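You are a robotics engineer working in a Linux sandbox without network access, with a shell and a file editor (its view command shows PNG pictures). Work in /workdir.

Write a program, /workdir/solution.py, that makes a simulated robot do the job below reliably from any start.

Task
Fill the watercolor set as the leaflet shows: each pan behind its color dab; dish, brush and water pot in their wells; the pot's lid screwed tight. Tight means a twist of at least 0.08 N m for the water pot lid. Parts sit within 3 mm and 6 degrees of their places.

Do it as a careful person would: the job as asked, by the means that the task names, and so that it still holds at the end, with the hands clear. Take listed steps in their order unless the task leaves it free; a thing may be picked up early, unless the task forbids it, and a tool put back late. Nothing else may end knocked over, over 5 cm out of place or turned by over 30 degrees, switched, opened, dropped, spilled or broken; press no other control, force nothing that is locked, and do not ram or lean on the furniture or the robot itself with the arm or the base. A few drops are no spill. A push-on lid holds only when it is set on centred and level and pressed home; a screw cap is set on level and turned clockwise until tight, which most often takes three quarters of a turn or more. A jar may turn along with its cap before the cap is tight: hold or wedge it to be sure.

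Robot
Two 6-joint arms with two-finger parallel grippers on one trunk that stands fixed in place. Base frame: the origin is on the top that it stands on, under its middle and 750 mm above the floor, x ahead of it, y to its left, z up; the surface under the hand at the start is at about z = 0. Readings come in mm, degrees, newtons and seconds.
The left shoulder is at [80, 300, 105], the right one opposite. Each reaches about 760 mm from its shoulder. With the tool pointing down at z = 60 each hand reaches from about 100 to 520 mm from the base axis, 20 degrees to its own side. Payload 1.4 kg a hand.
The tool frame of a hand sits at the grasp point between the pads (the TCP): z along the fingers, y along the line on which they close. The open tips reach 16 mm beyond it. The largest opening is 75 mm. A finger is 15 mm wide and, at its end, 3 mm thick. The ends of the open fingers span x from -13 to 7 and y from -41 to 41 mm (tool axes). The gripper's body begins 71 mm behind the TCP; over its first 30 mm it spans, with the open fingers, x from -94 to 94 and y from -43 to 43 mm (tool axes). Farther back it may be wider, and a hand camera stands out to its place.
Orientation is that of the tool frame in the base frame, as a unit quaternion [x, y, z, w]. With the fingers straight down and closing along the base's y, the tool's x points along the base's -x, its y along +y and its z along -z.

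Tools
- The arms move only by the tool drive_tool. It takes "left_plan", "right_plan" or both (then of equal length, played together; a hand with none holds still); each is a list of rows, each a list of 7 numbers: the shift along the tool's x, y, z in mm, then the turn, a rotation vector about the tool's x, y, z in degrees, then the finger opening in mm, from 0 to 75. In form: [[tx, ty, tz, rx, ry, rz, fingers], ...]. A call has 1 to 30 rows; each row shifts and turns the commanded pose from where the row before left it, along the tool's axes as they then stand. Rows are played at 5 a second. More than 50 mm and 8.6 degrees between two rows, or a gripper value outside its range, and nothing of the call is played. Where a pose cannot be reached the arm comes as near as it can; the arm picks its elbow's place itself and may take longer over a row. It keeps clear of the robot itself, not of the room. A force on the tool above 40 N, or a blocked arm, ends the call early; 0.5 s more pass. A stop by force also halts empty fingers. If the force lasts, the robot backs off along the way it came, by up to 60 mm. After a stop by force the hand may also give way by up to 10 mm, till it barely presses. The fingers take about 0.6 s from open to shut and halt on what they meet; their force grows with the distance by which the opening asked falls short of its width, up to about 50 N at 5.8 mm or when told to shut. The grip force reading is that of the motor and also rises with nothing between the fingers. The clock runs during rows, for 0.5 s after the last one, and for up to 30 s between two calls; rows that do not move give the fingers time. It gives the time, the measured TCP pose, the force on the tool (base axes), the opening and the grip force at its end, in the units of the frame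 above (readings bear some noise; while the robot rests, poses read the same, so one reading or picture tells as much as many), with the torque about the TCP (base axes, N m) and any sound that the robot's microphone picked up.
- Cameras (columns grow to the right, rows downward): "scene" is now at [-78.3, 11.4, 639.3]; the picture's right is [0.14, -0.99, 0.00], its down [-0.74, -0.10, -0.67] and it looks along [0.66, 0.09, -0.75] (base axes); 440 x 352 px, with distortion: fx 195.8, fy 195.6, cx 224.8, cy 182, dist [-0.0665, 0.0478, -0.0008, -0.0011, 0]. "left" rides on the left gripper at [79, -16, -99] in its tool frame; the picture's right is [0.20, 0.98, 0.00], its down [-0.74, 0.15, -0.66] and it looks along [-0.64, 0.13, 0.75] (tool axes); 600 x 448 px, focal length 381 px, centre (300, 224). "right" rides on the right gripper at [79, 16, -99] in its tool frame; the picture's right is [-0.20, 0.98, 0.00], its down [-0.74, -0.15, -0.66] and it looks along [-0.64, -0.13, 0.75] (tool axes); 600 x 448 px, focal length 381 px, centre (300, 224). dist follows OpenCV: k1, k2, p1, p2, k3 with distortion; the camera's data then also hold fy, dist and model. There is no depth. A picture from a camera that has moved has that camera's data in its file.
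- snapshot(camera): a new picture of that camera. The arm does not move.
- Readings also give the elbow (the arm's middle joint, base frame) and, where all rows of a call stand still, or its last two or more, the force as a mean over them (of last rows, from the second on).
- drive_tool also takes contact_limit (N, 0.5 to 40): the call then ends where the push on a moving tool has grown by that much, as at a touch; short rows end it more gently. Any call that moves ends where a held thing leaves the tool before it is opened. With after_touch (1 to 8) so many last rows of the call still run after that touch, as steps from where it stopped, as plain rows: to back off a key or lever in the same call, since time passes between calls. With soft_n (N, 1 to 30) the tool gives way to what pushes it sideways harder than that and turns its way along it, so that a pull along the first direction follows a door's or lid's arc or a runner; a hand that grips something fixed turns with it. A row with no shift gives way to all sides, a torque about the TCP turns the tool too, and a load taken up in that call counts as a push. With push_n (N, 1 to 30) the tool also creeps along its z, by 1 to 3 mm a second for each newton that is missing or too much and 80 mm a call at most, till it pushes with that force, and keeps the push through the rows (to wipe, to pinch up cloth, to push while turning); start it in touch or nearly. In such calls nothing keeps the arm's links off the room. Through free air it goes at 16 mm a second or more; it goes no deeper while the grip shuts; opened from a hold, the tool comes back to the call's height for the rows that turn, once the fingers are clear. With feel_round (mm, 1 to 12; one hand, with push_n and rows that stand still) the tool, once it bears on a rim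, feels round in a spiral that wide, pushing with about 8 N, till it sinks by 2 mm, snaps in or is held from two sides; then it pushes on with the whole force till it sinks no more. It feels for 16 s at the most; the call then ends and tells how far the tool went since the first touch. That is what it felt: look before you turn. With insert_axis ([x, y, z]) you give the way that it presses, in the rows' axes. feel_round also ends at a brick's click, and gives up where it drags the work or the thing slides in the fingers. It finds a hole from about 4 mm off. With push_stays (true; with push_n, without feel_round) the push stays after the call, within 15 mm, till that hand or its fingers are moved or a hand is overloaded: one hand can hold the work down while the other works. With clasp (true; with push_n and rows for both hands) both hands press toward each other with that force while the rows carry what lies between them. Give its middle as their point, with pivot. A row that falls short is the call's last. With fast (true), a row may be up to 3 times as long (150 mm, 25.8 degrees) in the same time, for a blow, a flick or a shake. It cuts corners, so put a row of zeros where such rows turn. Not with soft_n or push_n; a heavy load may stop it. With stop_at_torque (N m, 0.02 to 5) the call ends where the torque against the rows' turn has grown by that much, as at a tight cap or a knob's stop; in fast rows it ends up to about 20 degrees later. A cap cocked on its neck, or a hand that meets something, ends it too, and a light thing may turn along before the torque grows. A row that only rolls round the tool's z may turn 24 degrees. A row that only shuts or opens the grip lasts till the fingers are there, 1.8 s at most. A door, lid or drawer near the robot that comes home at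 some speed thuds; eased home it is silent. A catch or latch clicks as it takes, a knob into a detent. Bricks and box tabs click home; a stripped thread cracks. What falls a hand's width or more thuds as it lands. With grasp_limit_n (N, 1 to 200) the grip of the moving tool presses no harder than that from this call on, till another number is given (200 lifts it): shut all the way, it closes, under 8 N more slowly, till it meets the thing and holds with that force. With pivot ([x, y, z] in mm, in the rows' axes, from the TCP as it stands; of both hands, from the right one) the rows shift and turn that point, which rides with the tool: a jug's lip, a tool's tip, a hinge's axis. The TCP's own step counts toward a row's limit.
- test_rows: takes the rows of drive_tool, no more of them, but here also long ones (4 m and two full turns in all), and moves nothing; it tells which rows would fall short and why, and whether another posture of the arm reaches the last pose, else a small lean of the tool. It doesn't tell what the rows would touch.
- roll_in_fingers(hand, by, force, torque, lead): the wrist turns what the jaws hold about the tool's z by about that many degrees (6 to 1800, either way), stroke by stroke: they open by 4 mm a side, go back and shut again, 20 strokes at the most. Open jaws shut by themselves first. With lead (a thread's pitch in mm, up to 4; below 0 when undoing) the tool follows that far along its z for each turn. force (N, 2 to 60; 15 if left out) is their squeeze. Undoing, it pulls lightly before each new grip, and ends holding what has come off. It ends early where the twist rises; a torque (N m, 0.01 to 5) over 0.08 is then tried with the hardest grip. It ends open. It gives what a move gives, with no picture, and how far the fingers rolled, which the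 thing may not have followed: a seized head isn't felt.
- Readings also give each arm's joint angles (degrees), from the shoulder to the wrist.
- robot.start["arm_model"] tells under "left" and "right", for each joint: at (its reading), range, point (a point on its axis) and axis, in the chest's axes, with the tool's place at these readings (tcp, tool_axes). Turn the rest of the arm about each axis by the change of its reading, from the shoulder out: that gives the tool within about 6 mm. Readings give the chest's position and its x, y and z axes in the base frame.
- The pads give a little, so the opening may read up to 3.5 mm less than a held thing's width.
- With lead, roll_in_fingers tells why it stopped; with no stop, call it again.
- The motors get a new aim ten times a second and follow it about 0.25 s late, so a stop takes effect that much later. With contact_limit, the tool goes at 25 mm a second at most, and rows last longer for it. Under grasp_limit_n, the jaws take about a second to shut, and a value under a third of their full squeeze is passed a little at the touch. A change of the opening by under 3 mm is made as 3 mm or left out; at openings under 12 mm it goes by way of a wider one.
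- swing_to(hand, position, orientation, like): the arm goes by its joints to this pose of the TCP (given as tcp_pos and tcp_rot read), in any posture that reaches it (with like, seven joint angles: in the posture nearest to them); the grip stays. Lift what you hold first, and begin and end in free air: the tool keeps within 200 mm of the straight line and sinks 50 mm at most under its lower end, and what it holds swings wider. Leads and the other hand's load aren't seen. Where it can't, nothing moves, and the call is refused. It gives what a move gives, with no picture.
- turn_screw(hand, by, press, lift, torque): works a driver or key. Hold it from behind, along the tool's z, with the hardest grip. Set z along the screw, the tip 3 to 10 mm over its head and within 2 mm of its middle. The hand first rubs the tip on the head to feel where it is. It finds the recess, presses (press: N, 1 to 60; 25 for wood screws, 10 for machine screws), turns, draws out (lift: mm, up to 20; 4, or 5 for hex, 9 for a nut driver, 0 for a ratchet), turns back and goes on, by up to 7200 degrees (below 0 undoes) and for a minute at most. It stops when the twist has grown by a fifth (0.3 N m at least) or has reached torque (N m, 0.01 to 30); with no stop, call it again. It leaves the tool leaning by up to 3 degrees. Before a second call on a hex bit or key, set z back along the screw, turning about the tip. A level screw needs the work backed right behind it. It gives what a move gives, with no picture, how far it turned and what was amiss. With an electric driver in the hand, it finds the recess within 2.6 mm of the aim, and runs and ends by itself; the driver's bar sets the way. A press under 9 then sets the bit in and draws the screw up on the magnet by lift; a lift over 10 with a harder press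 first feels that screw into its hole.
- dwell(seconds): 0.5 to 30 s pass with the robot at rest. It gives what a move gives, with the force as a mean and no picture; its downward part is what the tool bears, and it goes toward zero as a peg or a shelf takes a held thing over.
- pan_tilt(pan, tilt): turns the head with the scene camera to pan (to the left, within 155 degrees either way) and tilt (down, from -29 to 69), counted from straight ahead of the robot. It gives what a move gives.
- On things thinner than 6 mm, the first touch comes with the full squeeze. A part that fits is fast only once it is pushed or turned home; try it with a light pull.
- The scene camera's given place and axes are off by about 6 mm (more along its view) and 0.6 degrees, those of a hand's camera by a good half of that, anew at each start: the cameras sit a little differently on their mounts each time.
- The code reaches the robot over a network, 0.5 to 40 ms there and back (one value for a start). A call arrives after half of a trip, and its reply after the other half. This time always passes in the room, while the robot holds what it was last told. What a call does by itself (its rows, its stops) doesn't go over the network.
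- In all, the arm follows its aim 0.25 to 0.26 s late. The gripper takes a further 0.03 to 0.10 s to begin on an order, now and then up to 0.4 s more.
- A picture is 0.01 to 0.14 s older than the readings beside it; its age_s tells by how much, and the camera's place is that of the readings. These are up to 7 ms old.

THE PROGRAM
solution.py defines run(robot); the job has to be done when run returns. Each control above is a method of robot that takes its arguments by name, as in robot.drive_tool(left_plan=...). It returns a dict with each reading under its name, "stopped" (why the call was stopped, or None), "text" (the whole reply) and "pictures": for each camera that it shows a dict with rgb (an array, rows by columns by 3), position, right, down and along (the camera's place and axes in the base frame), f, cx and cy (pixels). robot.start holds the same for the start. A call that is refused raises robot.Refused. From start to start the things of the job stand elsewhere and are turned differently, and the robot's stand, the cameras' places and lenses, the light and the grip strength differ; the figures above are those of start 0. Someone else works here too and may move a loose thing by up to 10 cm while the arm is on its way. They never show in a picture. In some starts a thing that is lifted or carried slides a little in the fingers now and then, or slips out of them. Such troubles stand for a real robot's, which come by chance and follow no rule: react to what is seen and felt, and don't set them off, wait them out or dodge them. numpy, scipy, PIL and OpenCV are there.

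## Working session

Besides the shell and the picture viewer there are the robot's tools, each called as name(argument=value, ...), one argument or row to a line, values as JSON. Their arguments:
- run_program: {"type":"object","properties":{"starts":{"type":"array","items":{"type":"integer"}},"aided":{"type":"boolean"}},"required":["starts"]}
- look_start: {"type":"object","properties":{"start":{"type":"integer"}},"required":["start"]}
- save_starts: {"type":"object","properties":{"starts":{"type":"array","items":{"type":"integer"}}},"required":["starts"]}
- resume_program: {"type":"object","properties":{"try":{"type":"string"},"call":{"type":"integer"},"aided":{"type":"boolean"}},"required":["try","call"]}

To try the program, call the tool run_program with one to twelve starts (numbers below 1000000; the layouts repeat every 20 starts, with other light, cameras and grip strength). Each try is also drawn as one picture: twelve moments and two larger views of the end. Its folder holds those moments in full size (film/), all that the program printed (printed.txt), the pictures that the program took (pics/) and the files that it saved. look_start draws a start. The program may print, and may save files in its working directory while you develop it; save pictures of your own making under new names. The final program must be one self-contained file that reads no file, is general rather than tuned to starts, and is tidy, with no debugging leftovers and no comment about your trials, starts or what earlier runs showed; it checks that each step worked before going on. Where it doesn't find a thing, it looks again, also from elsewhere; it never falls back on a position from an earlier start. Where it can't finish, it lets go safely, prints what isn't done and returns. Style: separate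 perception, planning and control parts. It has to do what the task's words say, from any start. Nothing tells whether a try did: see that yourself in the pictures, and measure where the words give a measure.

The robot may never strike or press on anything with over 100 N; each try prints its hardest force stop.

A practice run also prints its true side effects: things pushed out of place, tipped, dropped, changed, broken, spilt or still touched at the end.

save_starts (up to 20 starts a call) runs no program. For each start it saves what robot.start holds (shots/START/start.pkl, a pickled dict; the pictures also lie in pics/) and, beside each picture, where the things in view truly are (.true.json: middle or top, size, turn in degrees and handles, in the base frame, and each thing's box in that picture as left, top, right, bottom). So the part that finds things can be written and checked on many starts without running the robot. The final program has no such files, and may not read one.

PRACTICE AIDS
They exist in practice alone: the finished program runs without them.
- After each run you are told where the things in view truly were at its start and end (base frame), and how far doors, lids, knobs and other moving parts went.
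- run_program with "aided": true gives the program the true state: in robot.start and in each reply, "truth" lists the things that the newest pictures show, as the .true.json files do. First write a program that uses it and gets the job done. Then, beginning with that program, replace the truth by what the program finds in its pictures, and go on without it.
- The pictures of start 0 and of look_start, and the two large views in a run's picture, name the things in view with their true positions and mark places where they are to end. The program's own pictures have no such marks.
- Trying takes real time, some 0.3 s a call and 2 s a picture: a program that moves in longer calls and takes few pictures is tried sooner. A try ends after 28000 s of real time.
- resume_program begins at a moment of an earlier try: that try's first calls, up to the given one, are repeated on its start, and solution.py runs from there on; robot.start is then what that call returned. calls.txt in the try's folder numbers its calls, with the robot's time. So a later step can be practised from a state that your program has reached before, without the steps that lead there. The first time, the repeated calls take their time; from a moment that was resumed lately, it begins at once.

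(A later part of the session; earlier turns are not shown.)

View /workdir/v/a0.png

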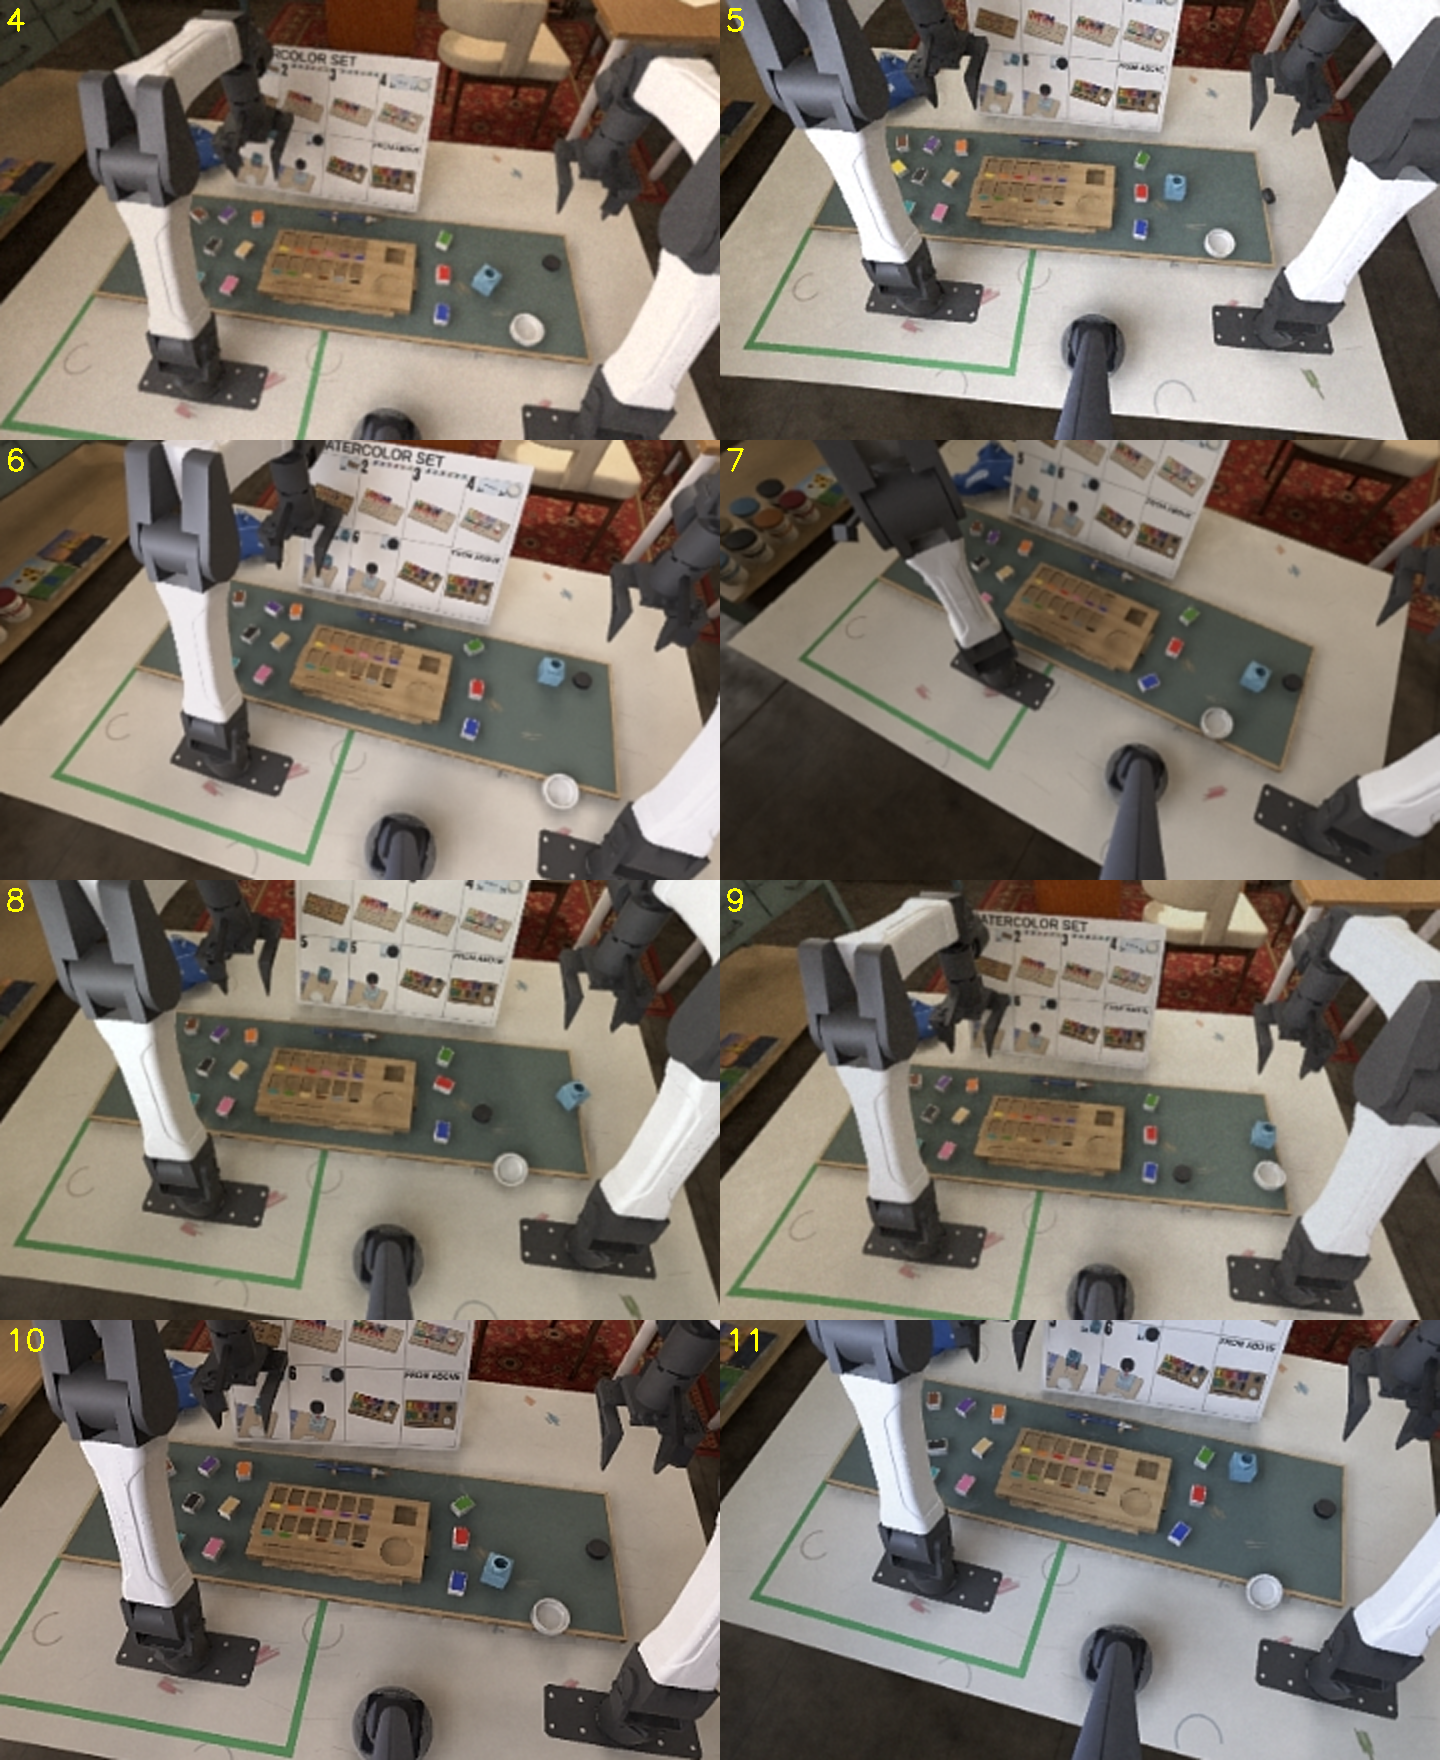

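View /workdir/v/a1.png

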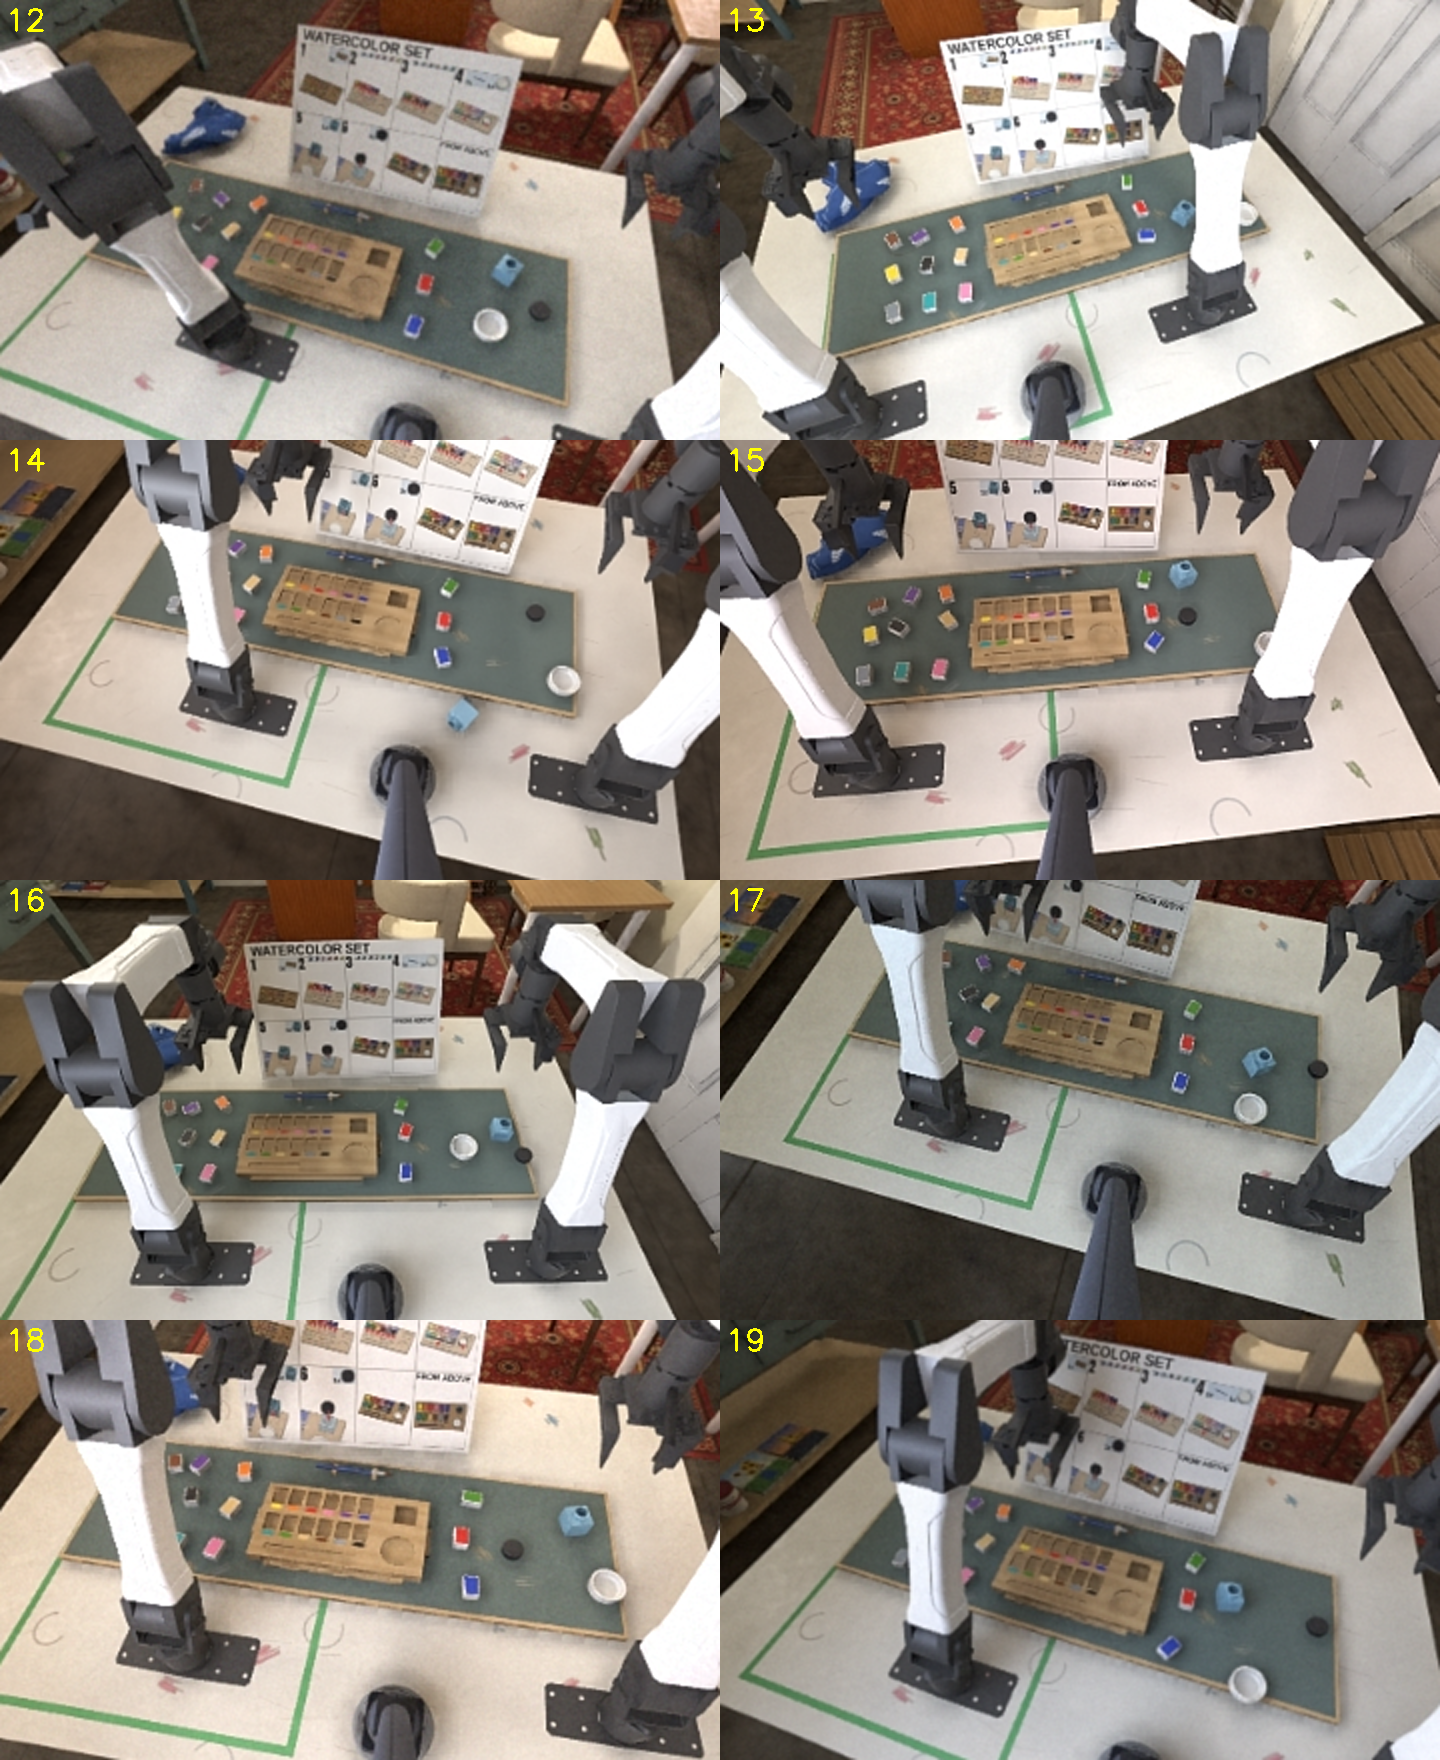

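```bash
cd /workdir; mkdir -p dev; cat > dev/kin.py <<'EOF'
import numpy as np
from scipy.spatial.transform import Rotation as Rot
def rotv(v): return Rot.from_rotvec(np.radians(v)).as_matrix()
def logr(R): return np.degrees(Rot.from_matrix(R).as_rotvec())
DOWN=np.diag([-1.,1,-1])
def tool_rot(yaw=0,pitch=0,roll=0):
    # pitch>0: fingers point forward (away from camera)
    return rotv([0,0,yaw])@rotv([0,-pitch,0])@rotv([roll,0,0])@DOWN
class Kin:
    def __init__(s,start,hand):
        m=start['arm_model'][hand]; idx=[0,1,3,4,5,6]
        ch=np.array(start['chest position'])
        s.at=np.array(m['at'])[idx]; s.rng=np.array(m['range'])[idx]
        s.pt=np.array(m['point'])[idx]+ch; s.ax=np.array(m['axis'])[idx]; s.ax/=np.linalg.norm(s.ax,axis=1)[:,None]
        s.tcp=np.array(m['tcp'])+ch
        u,_,vt=np.linalg.svd(np.array(m['tool_axes']).T); s.R0=u@vt
    def fk(s,q,jac=False):
        R=np.eye(3); t=np.zeros(3); P=[];A=[]
        for i in range(6):
            P.append(R@s.pt[i]+t); A.append(R@s.ax[i])
            Ri=rotv(s.ax[i]*(q[i]-s.at[i]))
            t=t+R@(s.pt[i]-Ri@s.pt[i]); R=R@Ri
        p=R@s.tcp+t; Rt=R@s.R0
        if not jac: return p,Rt
        P=np.array(P);A=np.array(A)
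        J=np.vstack([np.cross(A,p-P).T*np.pi/180,A.T])
        return p,Rt,J,P,A
    def ik(s,p,R,q0=None,margin=0):
        q=s.at.copy() if q0 is None else np.array(q0,float)
        W=np.array([1,1,1,4,4,4.])
        for it in range(60):
            pp,RR,J,_,_=s.fk(q,True)
            e=np.r_[p-pp,logr(R@RR.T)]
            if np.abs(e).max()<0.02: break
            Jw=J*W[:,None]
            dq=np.linalg.solve(Jw.T@Jw+0.05*np.eye(6),Jw.T@(e*W))
            dq*=min(1,20/np.abs(dq).max())
            q=np.clip(q+dq,s.rng[:,0]+margin,s.rng[:,1]-margin)
        return q,np.linalg.norm(e[:3]),np.linalg.norm(e[3:])
EOF
cd dev; python3 -c "
from kin import *
import pickle
st=pickle.load(open('../shots/0/start.pkl','rb'))
k=Kin(st,'left')
for pitch in (-30,-15,0,10,20,30,45):
  for z in (20,60,100,150,200,250):
    ok=[r for r in range(40,700,10) if k.ik(np.array([60+r,300,z]),tool_rot(0,pitch),margin=2)[1]<0.2]
    print(pitch,z,(min(ok),max(ok)) if ok else None,end=' | ')
  print()
"
```

```text
-30 20 (40, 280) | -30 60 (40, 230) | -30 100 None | -30 150 None | -30 200 None | -30 250 None | 
-15 20 (40, 370) | -15 60 (40, 340) | -15 100 (60, 270) | -15 150 None | -15 200 None | -15 250 None | 
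0 20 (40, 460) | 0 60 (40, 430) | 0 100 (50, 400) | 0 150 (120, 320) | 0 200 None | 0 250 None | 
10 20 (40, 500) | 10 60 (40, 490) | 10 100 (50, 470) | 10 150 (90, 420) | 10 200 (190, 320) | 10 250 None | 
20 20 (40, 550) | 20 60 (40, 530) | 20 100 (40, 520) | 20 150 (70, 480) | 20 200 (130, 430) | 20 250 (240, 320) | 
30 20 (60, 590) | 30 60 (40, 580) | 30 100 (40, 560) | 30 150 (60, 530) | 30 200 (90, 500) | 30 250 (150, 450) | 
45 20 (130, 660) | 45 60 (110, 650) | 45 100 (80, 630) | 45 150 (50, 610) | 45 200 (60, 580) | 45 250 (90, 540) | 
```

```bash
cd /workdir; cat > dev/base.py <<'EOF'
import numpy as np, pickle, cv2
from kin import *
class Arm:
    def __init__(s,robot,hand):
        s.robot=robot; s.hand=hand; s.kin=Kin(robot.start,hand); s.take(robot.start)
        s.cp=s.p.copy(); s.cR=s.R.copy(); s.open=75
    def take(s,r):
        h=s.hand; s.r=r
        s.p=np.array(r[h+'_tcp_pos']); s.R=Rot.from_quat(r[h+'_tcp_rot']).as_matrix()
        s.q=np.array(r[h+'_joint angles'])[[0,1,3,4,5,6]]; s.F=np.array(r[h+'_wrist_force']); s.gap=r[h+'_finger_gap']
    def rows(s,p0,R0,p,R,op,step=40,astep=8):
        n=max(1,int(np.ceil(max(np.linalg.norm(p-p0)/step,np.linalg.norm(logr(R0.T@R))/astep))))
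        w=logr(R0.T@R)/n; d=(p-p0)/n; out=[]; Rc=R0
        for i in range(n):
            out.append([*map(float,Rc.T@d),*map(float,w),float(op)]); Rc=Rc@rotv(w)
        return out
    def go(s,p,R,op=None,step=40,still=1,**kw):
        if op is not None: s.open=op
        p=np.array(p,float)
        rows=s.rows(s.cp,s.cR,p,R,s.open,step)+[[0,0,0,0,0,0,float(s.open)]]*still
        for i in range(0,len(rows),30):
            r=s.robot.drive_tool(**{s.hand+'_plan':rows[i:i+30]},**kw)
        s.cp=p; s.cR=R; s.take(r)
        print(s.hand,'t',r['t'],'cmd',p.round(1),'err',(s.p-p).round(1),logr(s.R@R.T).round(1),'F',s.F,'gap',s.gap,r['stopped'],list(r.get('pictures',{})))
        return r
EOF
cat > solution.py <<'EOF'
import sys; sys.path.insert(0,'/workdir/dev')
import os,time
from base import *
def run(robot):
    print(os.getcwd(), [m for m in dir(robot) if not m.startswith('_')])
    L=Arm(robot,'left'); R=Arm(robot,'right'); log=[]
    def snap(c):
        r=robot.snapshot(camera=c); log.append(r); return r
    r=L.go([330,200,140],tool_rot(0,0)); print(r['text'])
    r=snap('left'); print(r['text'])
    L.go([330,140,130],tool_rot(0,0)); snap('left')
    L.go([330,140,130],tool_rot(0,0)); 
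    L.go([310,170,80],tool_rot(0,0)); snap('left')
    L.go([310,120,80],tool_rot(0,0)); snap('left')
    L.go([310,40,80],tool_rot(0,0)); snap('left')
    L.go([260,140,70],tool_rot(0,0)); snap('left')
    L.go([400,140,70],tool_rot(0,0)); snap('left')
    L.go([400,200,160],tool_rot(0,25)); snap('left')
    L.go([430,200,170],tool_rot(0,30)); snap('left')
    L.go([430,30,170],tool_rot(0,30)); snap('left')
    L.go([430,30,110],tool_rot(0,20)); snap('left')
    L.go([430,200,110],tool_rot(0,20)); snap('left')
    L.go([330,375,130],tool_rot(0,0)); snap('left')
    L.go([300,310,70],tool_rot(0,0),40); snap('left')
    L.go([300,310,70],tool_rot(0,0),22,still=4); snap('left')
    L.go([300,310,70],tool_rot(0,0),0,still=4); snap('left')
    R.go([330,-200,130],tool_rot(0,0)); snap('right')
    R.go([290,-150,90],tool_rot(0,0)); snap('right')
    R.go([210,-220,70],tool_rot(0,0)); snap('right')
    R.go([309,-283,60],tool_rot(0,0)); snap('right')
    snap('scene')
    pickle.dump(log,open('log.pkl','wb'))
EOF
```

```text
(no output)
```

run_program(
  starts=[0],
  aided=true,
)

```text
start 0: the program ran to its end; ended at 29 s after 42 calls; force stops 0; side effects: none; picture: runs/003_start0/film.png
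truly, at the start (base frame, mm): large watercolor pan middle [380.0, 440.0, 19.0], turned -68.0 degrees; large watercolor pan middle [300.0, -70.0, 19.0], turned -89.0 degrees; square water pot middle [290.0, -152.0, 33.0], turned 81.0 degrees; large watercolor pan middle [220.0, 310.0, 19.0], turned -99.0 degrees; large watercolor pan middle [380.0, 375.0, 19.0], turned -110.0 degrees; short wash brush middle [409.0, 120.0, 23.0], turned -90.0 degrees; large watercolor pan middle [220.0, -70.0, 19.0], turned -95.0 degrees; large watercolor pan middle [220.0, 375.0, 19.0], turned -94.0 degrees; large watercolor pan middle [363.0, -90.0, 19.0], turned 19.0 degrees; large watercolor pan middle [307.0, 302.0, 19.0], turned -143.0 degrees; small mixing dish middle [210.0, -222.0, 20.0], turned 155.0 degrees; large watercolor pan middle [312.0, 390.0, 19.0], turned -175.0 degrees; large watercolor pan middle [380.0, 310.0, 19.0], turned -76.0 degrees; water pot lid middle [309.0, -283.0, 18.0], turned 88.0 degrees; watercolor board middle [305.0, 120.0, 12.0], turned -90.0 degrees; wooden pan holder middle [285.0, 120.0, 21.0], turned -90.0 degrees
truly, at the end (base frame, mm): large watercolor pan middle [380.0, 440.0, 19.0], turned -68.0 degrees; large watercolor pan middle [300.0, 440.0, 19.0], turned -77.0 degrees; large watercolor pan middle [300.0, -70.0, 19.0], turned -89.0 degrees; square water pot middle [290.0, -152.0, 33.0], turned 81.0 degrees; large watercolor pan middle [220.0, 310.0, 19.0], turned -99.0 degrees; large watercolor pan middle [380.0, 375.0, 19.0], turned -110.0 degrees; short wash brush middle [409.0, 120.0, 23.0], turned -90.0 degrees; large watercolor pan middle [220.0, -70.0, 19.0], turned -95.0 degrees; large watercolor pan middle [220.0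, 375.0, 19.0], turned -94.0 degrees; large watercolor pan middle [220.0, 440.0, 19.0], turned -83.0 degrees; large watercolor pan middle [363.0, -90.0, 19.0], turned 19.0 degrees; large watercolor pan middle [307.0, 302.0, 19.0], turned -143.0 degrees; small mixing dish middle [210.0, -222.0, 20.0], turned 155.0 degrees; large watercolor pan middle [312.0, 390.0, 19.0], turned -175.0 degrees; large watercolor pan middle [380.0, 310.0, 19.0], turned -76.0 degrees; water pot lid middle [309.0, -283.0, 18.0], turned 88.0 degrees
: [-0.02, -0.02, -0.01]
right_finger_gap: 74.9
right_grasp_force: 0.0
right_joint angles: [0.3, 24.9, 0.0, 72.9, 81.9, 89.7, 0.3]
right_elbow: [191.1, -299.1, 344.9]
left joints allow a turn about the tool's z of: [140.0, -100.0]
chest position: [-0.2, -0.0, 104.9]
chest axes: [[1.0, 0.0, 0.0], [0.0, 1.0, 0.0], [0.0, 0.0, 1.0]]
head pan, tilt: [7.9, 48.2]
taken
left t 2.5 cmd [330. 140. 130.] err [-4.1  1.3 -0.1] [-0.3  0.1 -0.1] F [-0.5  0.9 -0.8] gap 74.9 None []
left t 3.4 cmd [330. 140. 130.] err [-4.   1.4 -0.1] [-0.3  0.1 -0.1] F [-1.9  0.   0.5] gap 74.9 None []
left t 4.5 cmd [310. 170.  80.] err [-2.4  1.1  1.2] [-0.3  0.2  0.2] F [ 1.7 -0.7  0. ] gap 74.9 None []
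left t 5.7 cmd [310. 120.  80.] err [-0.2 -0.3 -1.3] [-0.1  0.1 -0.1] F [-0.7  1.1 -1.2] gap 74.9 None []
left t 6.8 cmd [310.  40.  80.] err [-1.1 -2.3 -2.4] [-0.2  0.1 -0.2] F [-0.8  0.7  0.1] gap 74.9 None []
left t 8.2 cmd [260. 140.  70.] err [-2.5 -0.2  3.6] [0.  0.3 0.2] F [-0.3  0.3  0.2] gap 74.9 None []
left t 9.7 cmd [400. 140.  70.] err [ 0.3 -1.8  0.1] [-0.1  0.   0.2] F [-1.6  0.9 -0.2] gap 74.9 None []
left t 11.2 cmd [400. 200. 160.] err [-2.  -1.3 -1.3] [-0.   0.2  0.2] F [ 1.8 -0.2  0.3] gap 74.9 None []
left t 12.2 cmd [430. 200. 170.] err [-1.7  0.1 -0.7] [-0.1  0.3  0.1] F [-1.1  1.3 -0.1] gap 74.9 None []
left t 13.9 cmd [430.  30. 170.] err [-1.8 -1.   3.2] [-0.2  0.1 -0.2] F [-1.2  1.3 -1.5] gap 74.9 None []
left t 15.1 cmd [430.  30. 110.] err [-2.4 -1.1  2. ] [ 0.1 -0.2 -0.1] F [-1.5  0.8 -0.8] gap 74.9 None []
left t 16.8 cmd [430. 200. 110.] err [-2.7  0.6 -1.2] [ 0.2 -0.   0. ] F [ 1.3 -0.5  0.8] gap 74.9 None []
left t 18.7 cmd [330. 375. 130.] err [-1.2 -0.3 -0.4] [ 0.  -0.2  0. ] F [-1.5  0.1 -0.9] gap 74.9 None []
left t 20.1 cmd [300. 310.  70.] err [-1.8  0.8  1.1] [-0.1  0.  -0.2] F [ 0.9 -0.8  0.8] gap 40.0 None []
left t 21.8 cmd [300. 310.  70.] err [-1.8  0.9  1. ] [-0.1  0.  -0.2] F [0.7 0.  0. ] gap 22.0 None []
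left t 23.6 cmd [300. 310.  70.] err [-1.8  0.9  1. ] [-0.1  0.  -0.2] F [-0.3  0.2 -0.3] gap 0.0 None []
right t 24.9 cmd [ 330. -200.  130.] err [-0.7  2.6  2.2] [ 0.  -0.1  0. ] F [-1.9 -1.3 -1.5] gap 74.9 None []
right t 26.0 cmd [ 290. -150.   90.] err [-0.5  2.9  1.9] [0.  0.2 0.1] F [1.4 0.9 0. ] gap 74.9 None []
right t 27.4 cmd [ 210. -220.   70.] err [-1.8  0.6  0.6] [ 0.   0.3 -0.1] F [-0.5  0.9 -1.4] gap 74.9 None []
right t 28.7 cmd [ 309. -283.   60.] err [ 0.1 -1.  -1.5] [-0.1 -0.3 -0.1] F [-0.2  0.8  0.8] gap 74.9 None []
```

```bash
cd /workdir; ls runs/003_start0 runs/003_start0/pics | head -30; head -c 1500 runs/003_start0/printed.txt; head -5 runs/003_start0/calls.txt | cut -c1-300
cat > dev/mont.py <<'EOF'
import sys,cv2,numpy as np
def mont(ims,out,cols=3,scale=1,labels=None,rgb=True):
    o=[]
    for i,im in enumerate(ims):
        im=cv2.resize(np.ascontiguousarray(im),None,fx=scale,fy=scale,interpolation=cv2.INTER_CUBIC if scale>1 else cv2.INTER_AREA)
        if im.ndim==2: im=np.dstack([im]*3)
        cv2.putText(im,str(labels[i] if labels else i),(4,18),0,0.6,(255,255,0),2); o.append(im)
    H=max(i.shape[0] for i in o);W=max(i.shape[1] for i in o)
    o=[np.pad(i,((0,H-i.shape[0]),(0,W-i.shape[1]),(0,0))) for i in o]
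    while len(o)%cols: o.append(np.zeros_like(o[0]))
    m=np.vstack([np.hstack(o[i:i+cols]) for i in range(0,len(o),cols)])
    cv2.imwrite(out,m[:,:,::-1] if rgb else m)
EOF
cd dev; python3 -c "
import pickle;from mont import *
L=pickle.load(open('../runs/003_start0/log.pkl','rb'))
ims=[list(r['pictures'].values())[0]['rgb'] for r in L]
mont([i[::-1,::-1] for i in ims[:6]],'../v/a.png');mont([i[::-1,::-1] for i in ims[6:12]],'../v/b.png',labels=range(6,12));mont([i[::-1,::-1] for i in ims[12:20]],'../v/c.png',labels=range(12,20))
print(L[1].keys())
"
```

```text
runs/003_start0:
calls.txt
film
film.png
log.pkl
pics
printed.txt
solution.py

runs/003_start0/pics:
000_left.json
000_left.png
000_right.json
000_right.png
000_scene.json
000_scene.png
002_left.json
002_left.png
004_left.json
004_left.png
007_left.json
007_left.png
010_left.json
010_left.png
012_left.json
012_left.png
014_left.json
014_left.png
016_left.json
016_left.png
/workdir/runs/003_start0 ['Refused', 'start']
left t 1.4 cmd [330. 200. 140.] err [-2.9  2.4  0. ] [-0.3  0.  -0.1] F [ 1.9 -0.8  1. ] gap 74.9 None []
t: 1.4
left_tcp_pos: [327.1, 202.4, 140.0]
left_tcp_rot: [0.001, 1.0, -0.003, 0.0]
left_wrist_force: [1.9, -0.8, 1.0]
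left_ft_torque: [0.01, 0.01, -0.02]
left_finger_gap: 74.9
left_grasp_force: 0.0
left_joint angles: [17.3, 11.8, 0.0, 88.1, 80.0, 89.7, 17.2]
left_elbow: [130.9, 277.9, 363.0]
right_tcp_pos: [399.4, -297.5, 130.3]
right_tcp_rot: [0.0, 1.0, 0.003, 0.003]
right_wrist_force: [1.0, -0.1, 0.7]
right_ft_torque: [-0.02, -0.02, -0.01]
right_finger_gap: 74.9
right_grasp_force: 0.0
right_joint angles: [0.3, 24.9, 0.0, 72.9, 81.9, 89.7, 0.3]
right_elbow: [191.1, -299.1, 344.9]
left joints allow a turn about the tool's z of: [140.0, -100.0]
chest position: [-0.2, -0.0, 104.9]
chest axes: [[1.0, 0.0, 0.0], [0.0, 1.0, 0.0], [0.0, 0.0, 1.0]]
head pan, tilt: [7.9, 48.2]
taken
left t 2.5 cmd [330. 140. 130.] err [-4.1  1.3 -0.1] [-0.3  0.1 -0.1] F [-0.5  0.9 -0.8] gap 74.9 None []
left t 3.4 cmd [330. 140. 130.] err [-4.   1.4 -0.1] [-0.3  0.1 -0.1] F [-1.9  0.   0.5] gap 74.9 None []
left t 4.5 cmd [310. 170.  80.] err [-2.4  1.1  1.2] [-0.3  0.2  0.2] F [ 1.7 -0.7  0. ] gap 74.9 None []
left t 5.7 cmd [310. 120.  80.] err [-0.2 -0.3 -1.3] [-0.1  0.1 -0.1] F [-0.7  1.1 -1.2] gap 74.9 None []
left t 6.8 cmd [310.  40.  80.] err [-1.1 -2.3 -2.4] [-0.2  0.1 -0.2] F [-0.8  0.7  0.1] gap 74.9 None []
left t 8.2 cmd [260. 140.  70.] 1 1.4 s drive_tool
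2 1.4 s snapshot
3 2.5 s drive_tool
4 2.5 s snapshot
5 3.4 s drive_tool
dict_keys(['stopped', 'text', 'taken', 'truth', 'pictures'])
```

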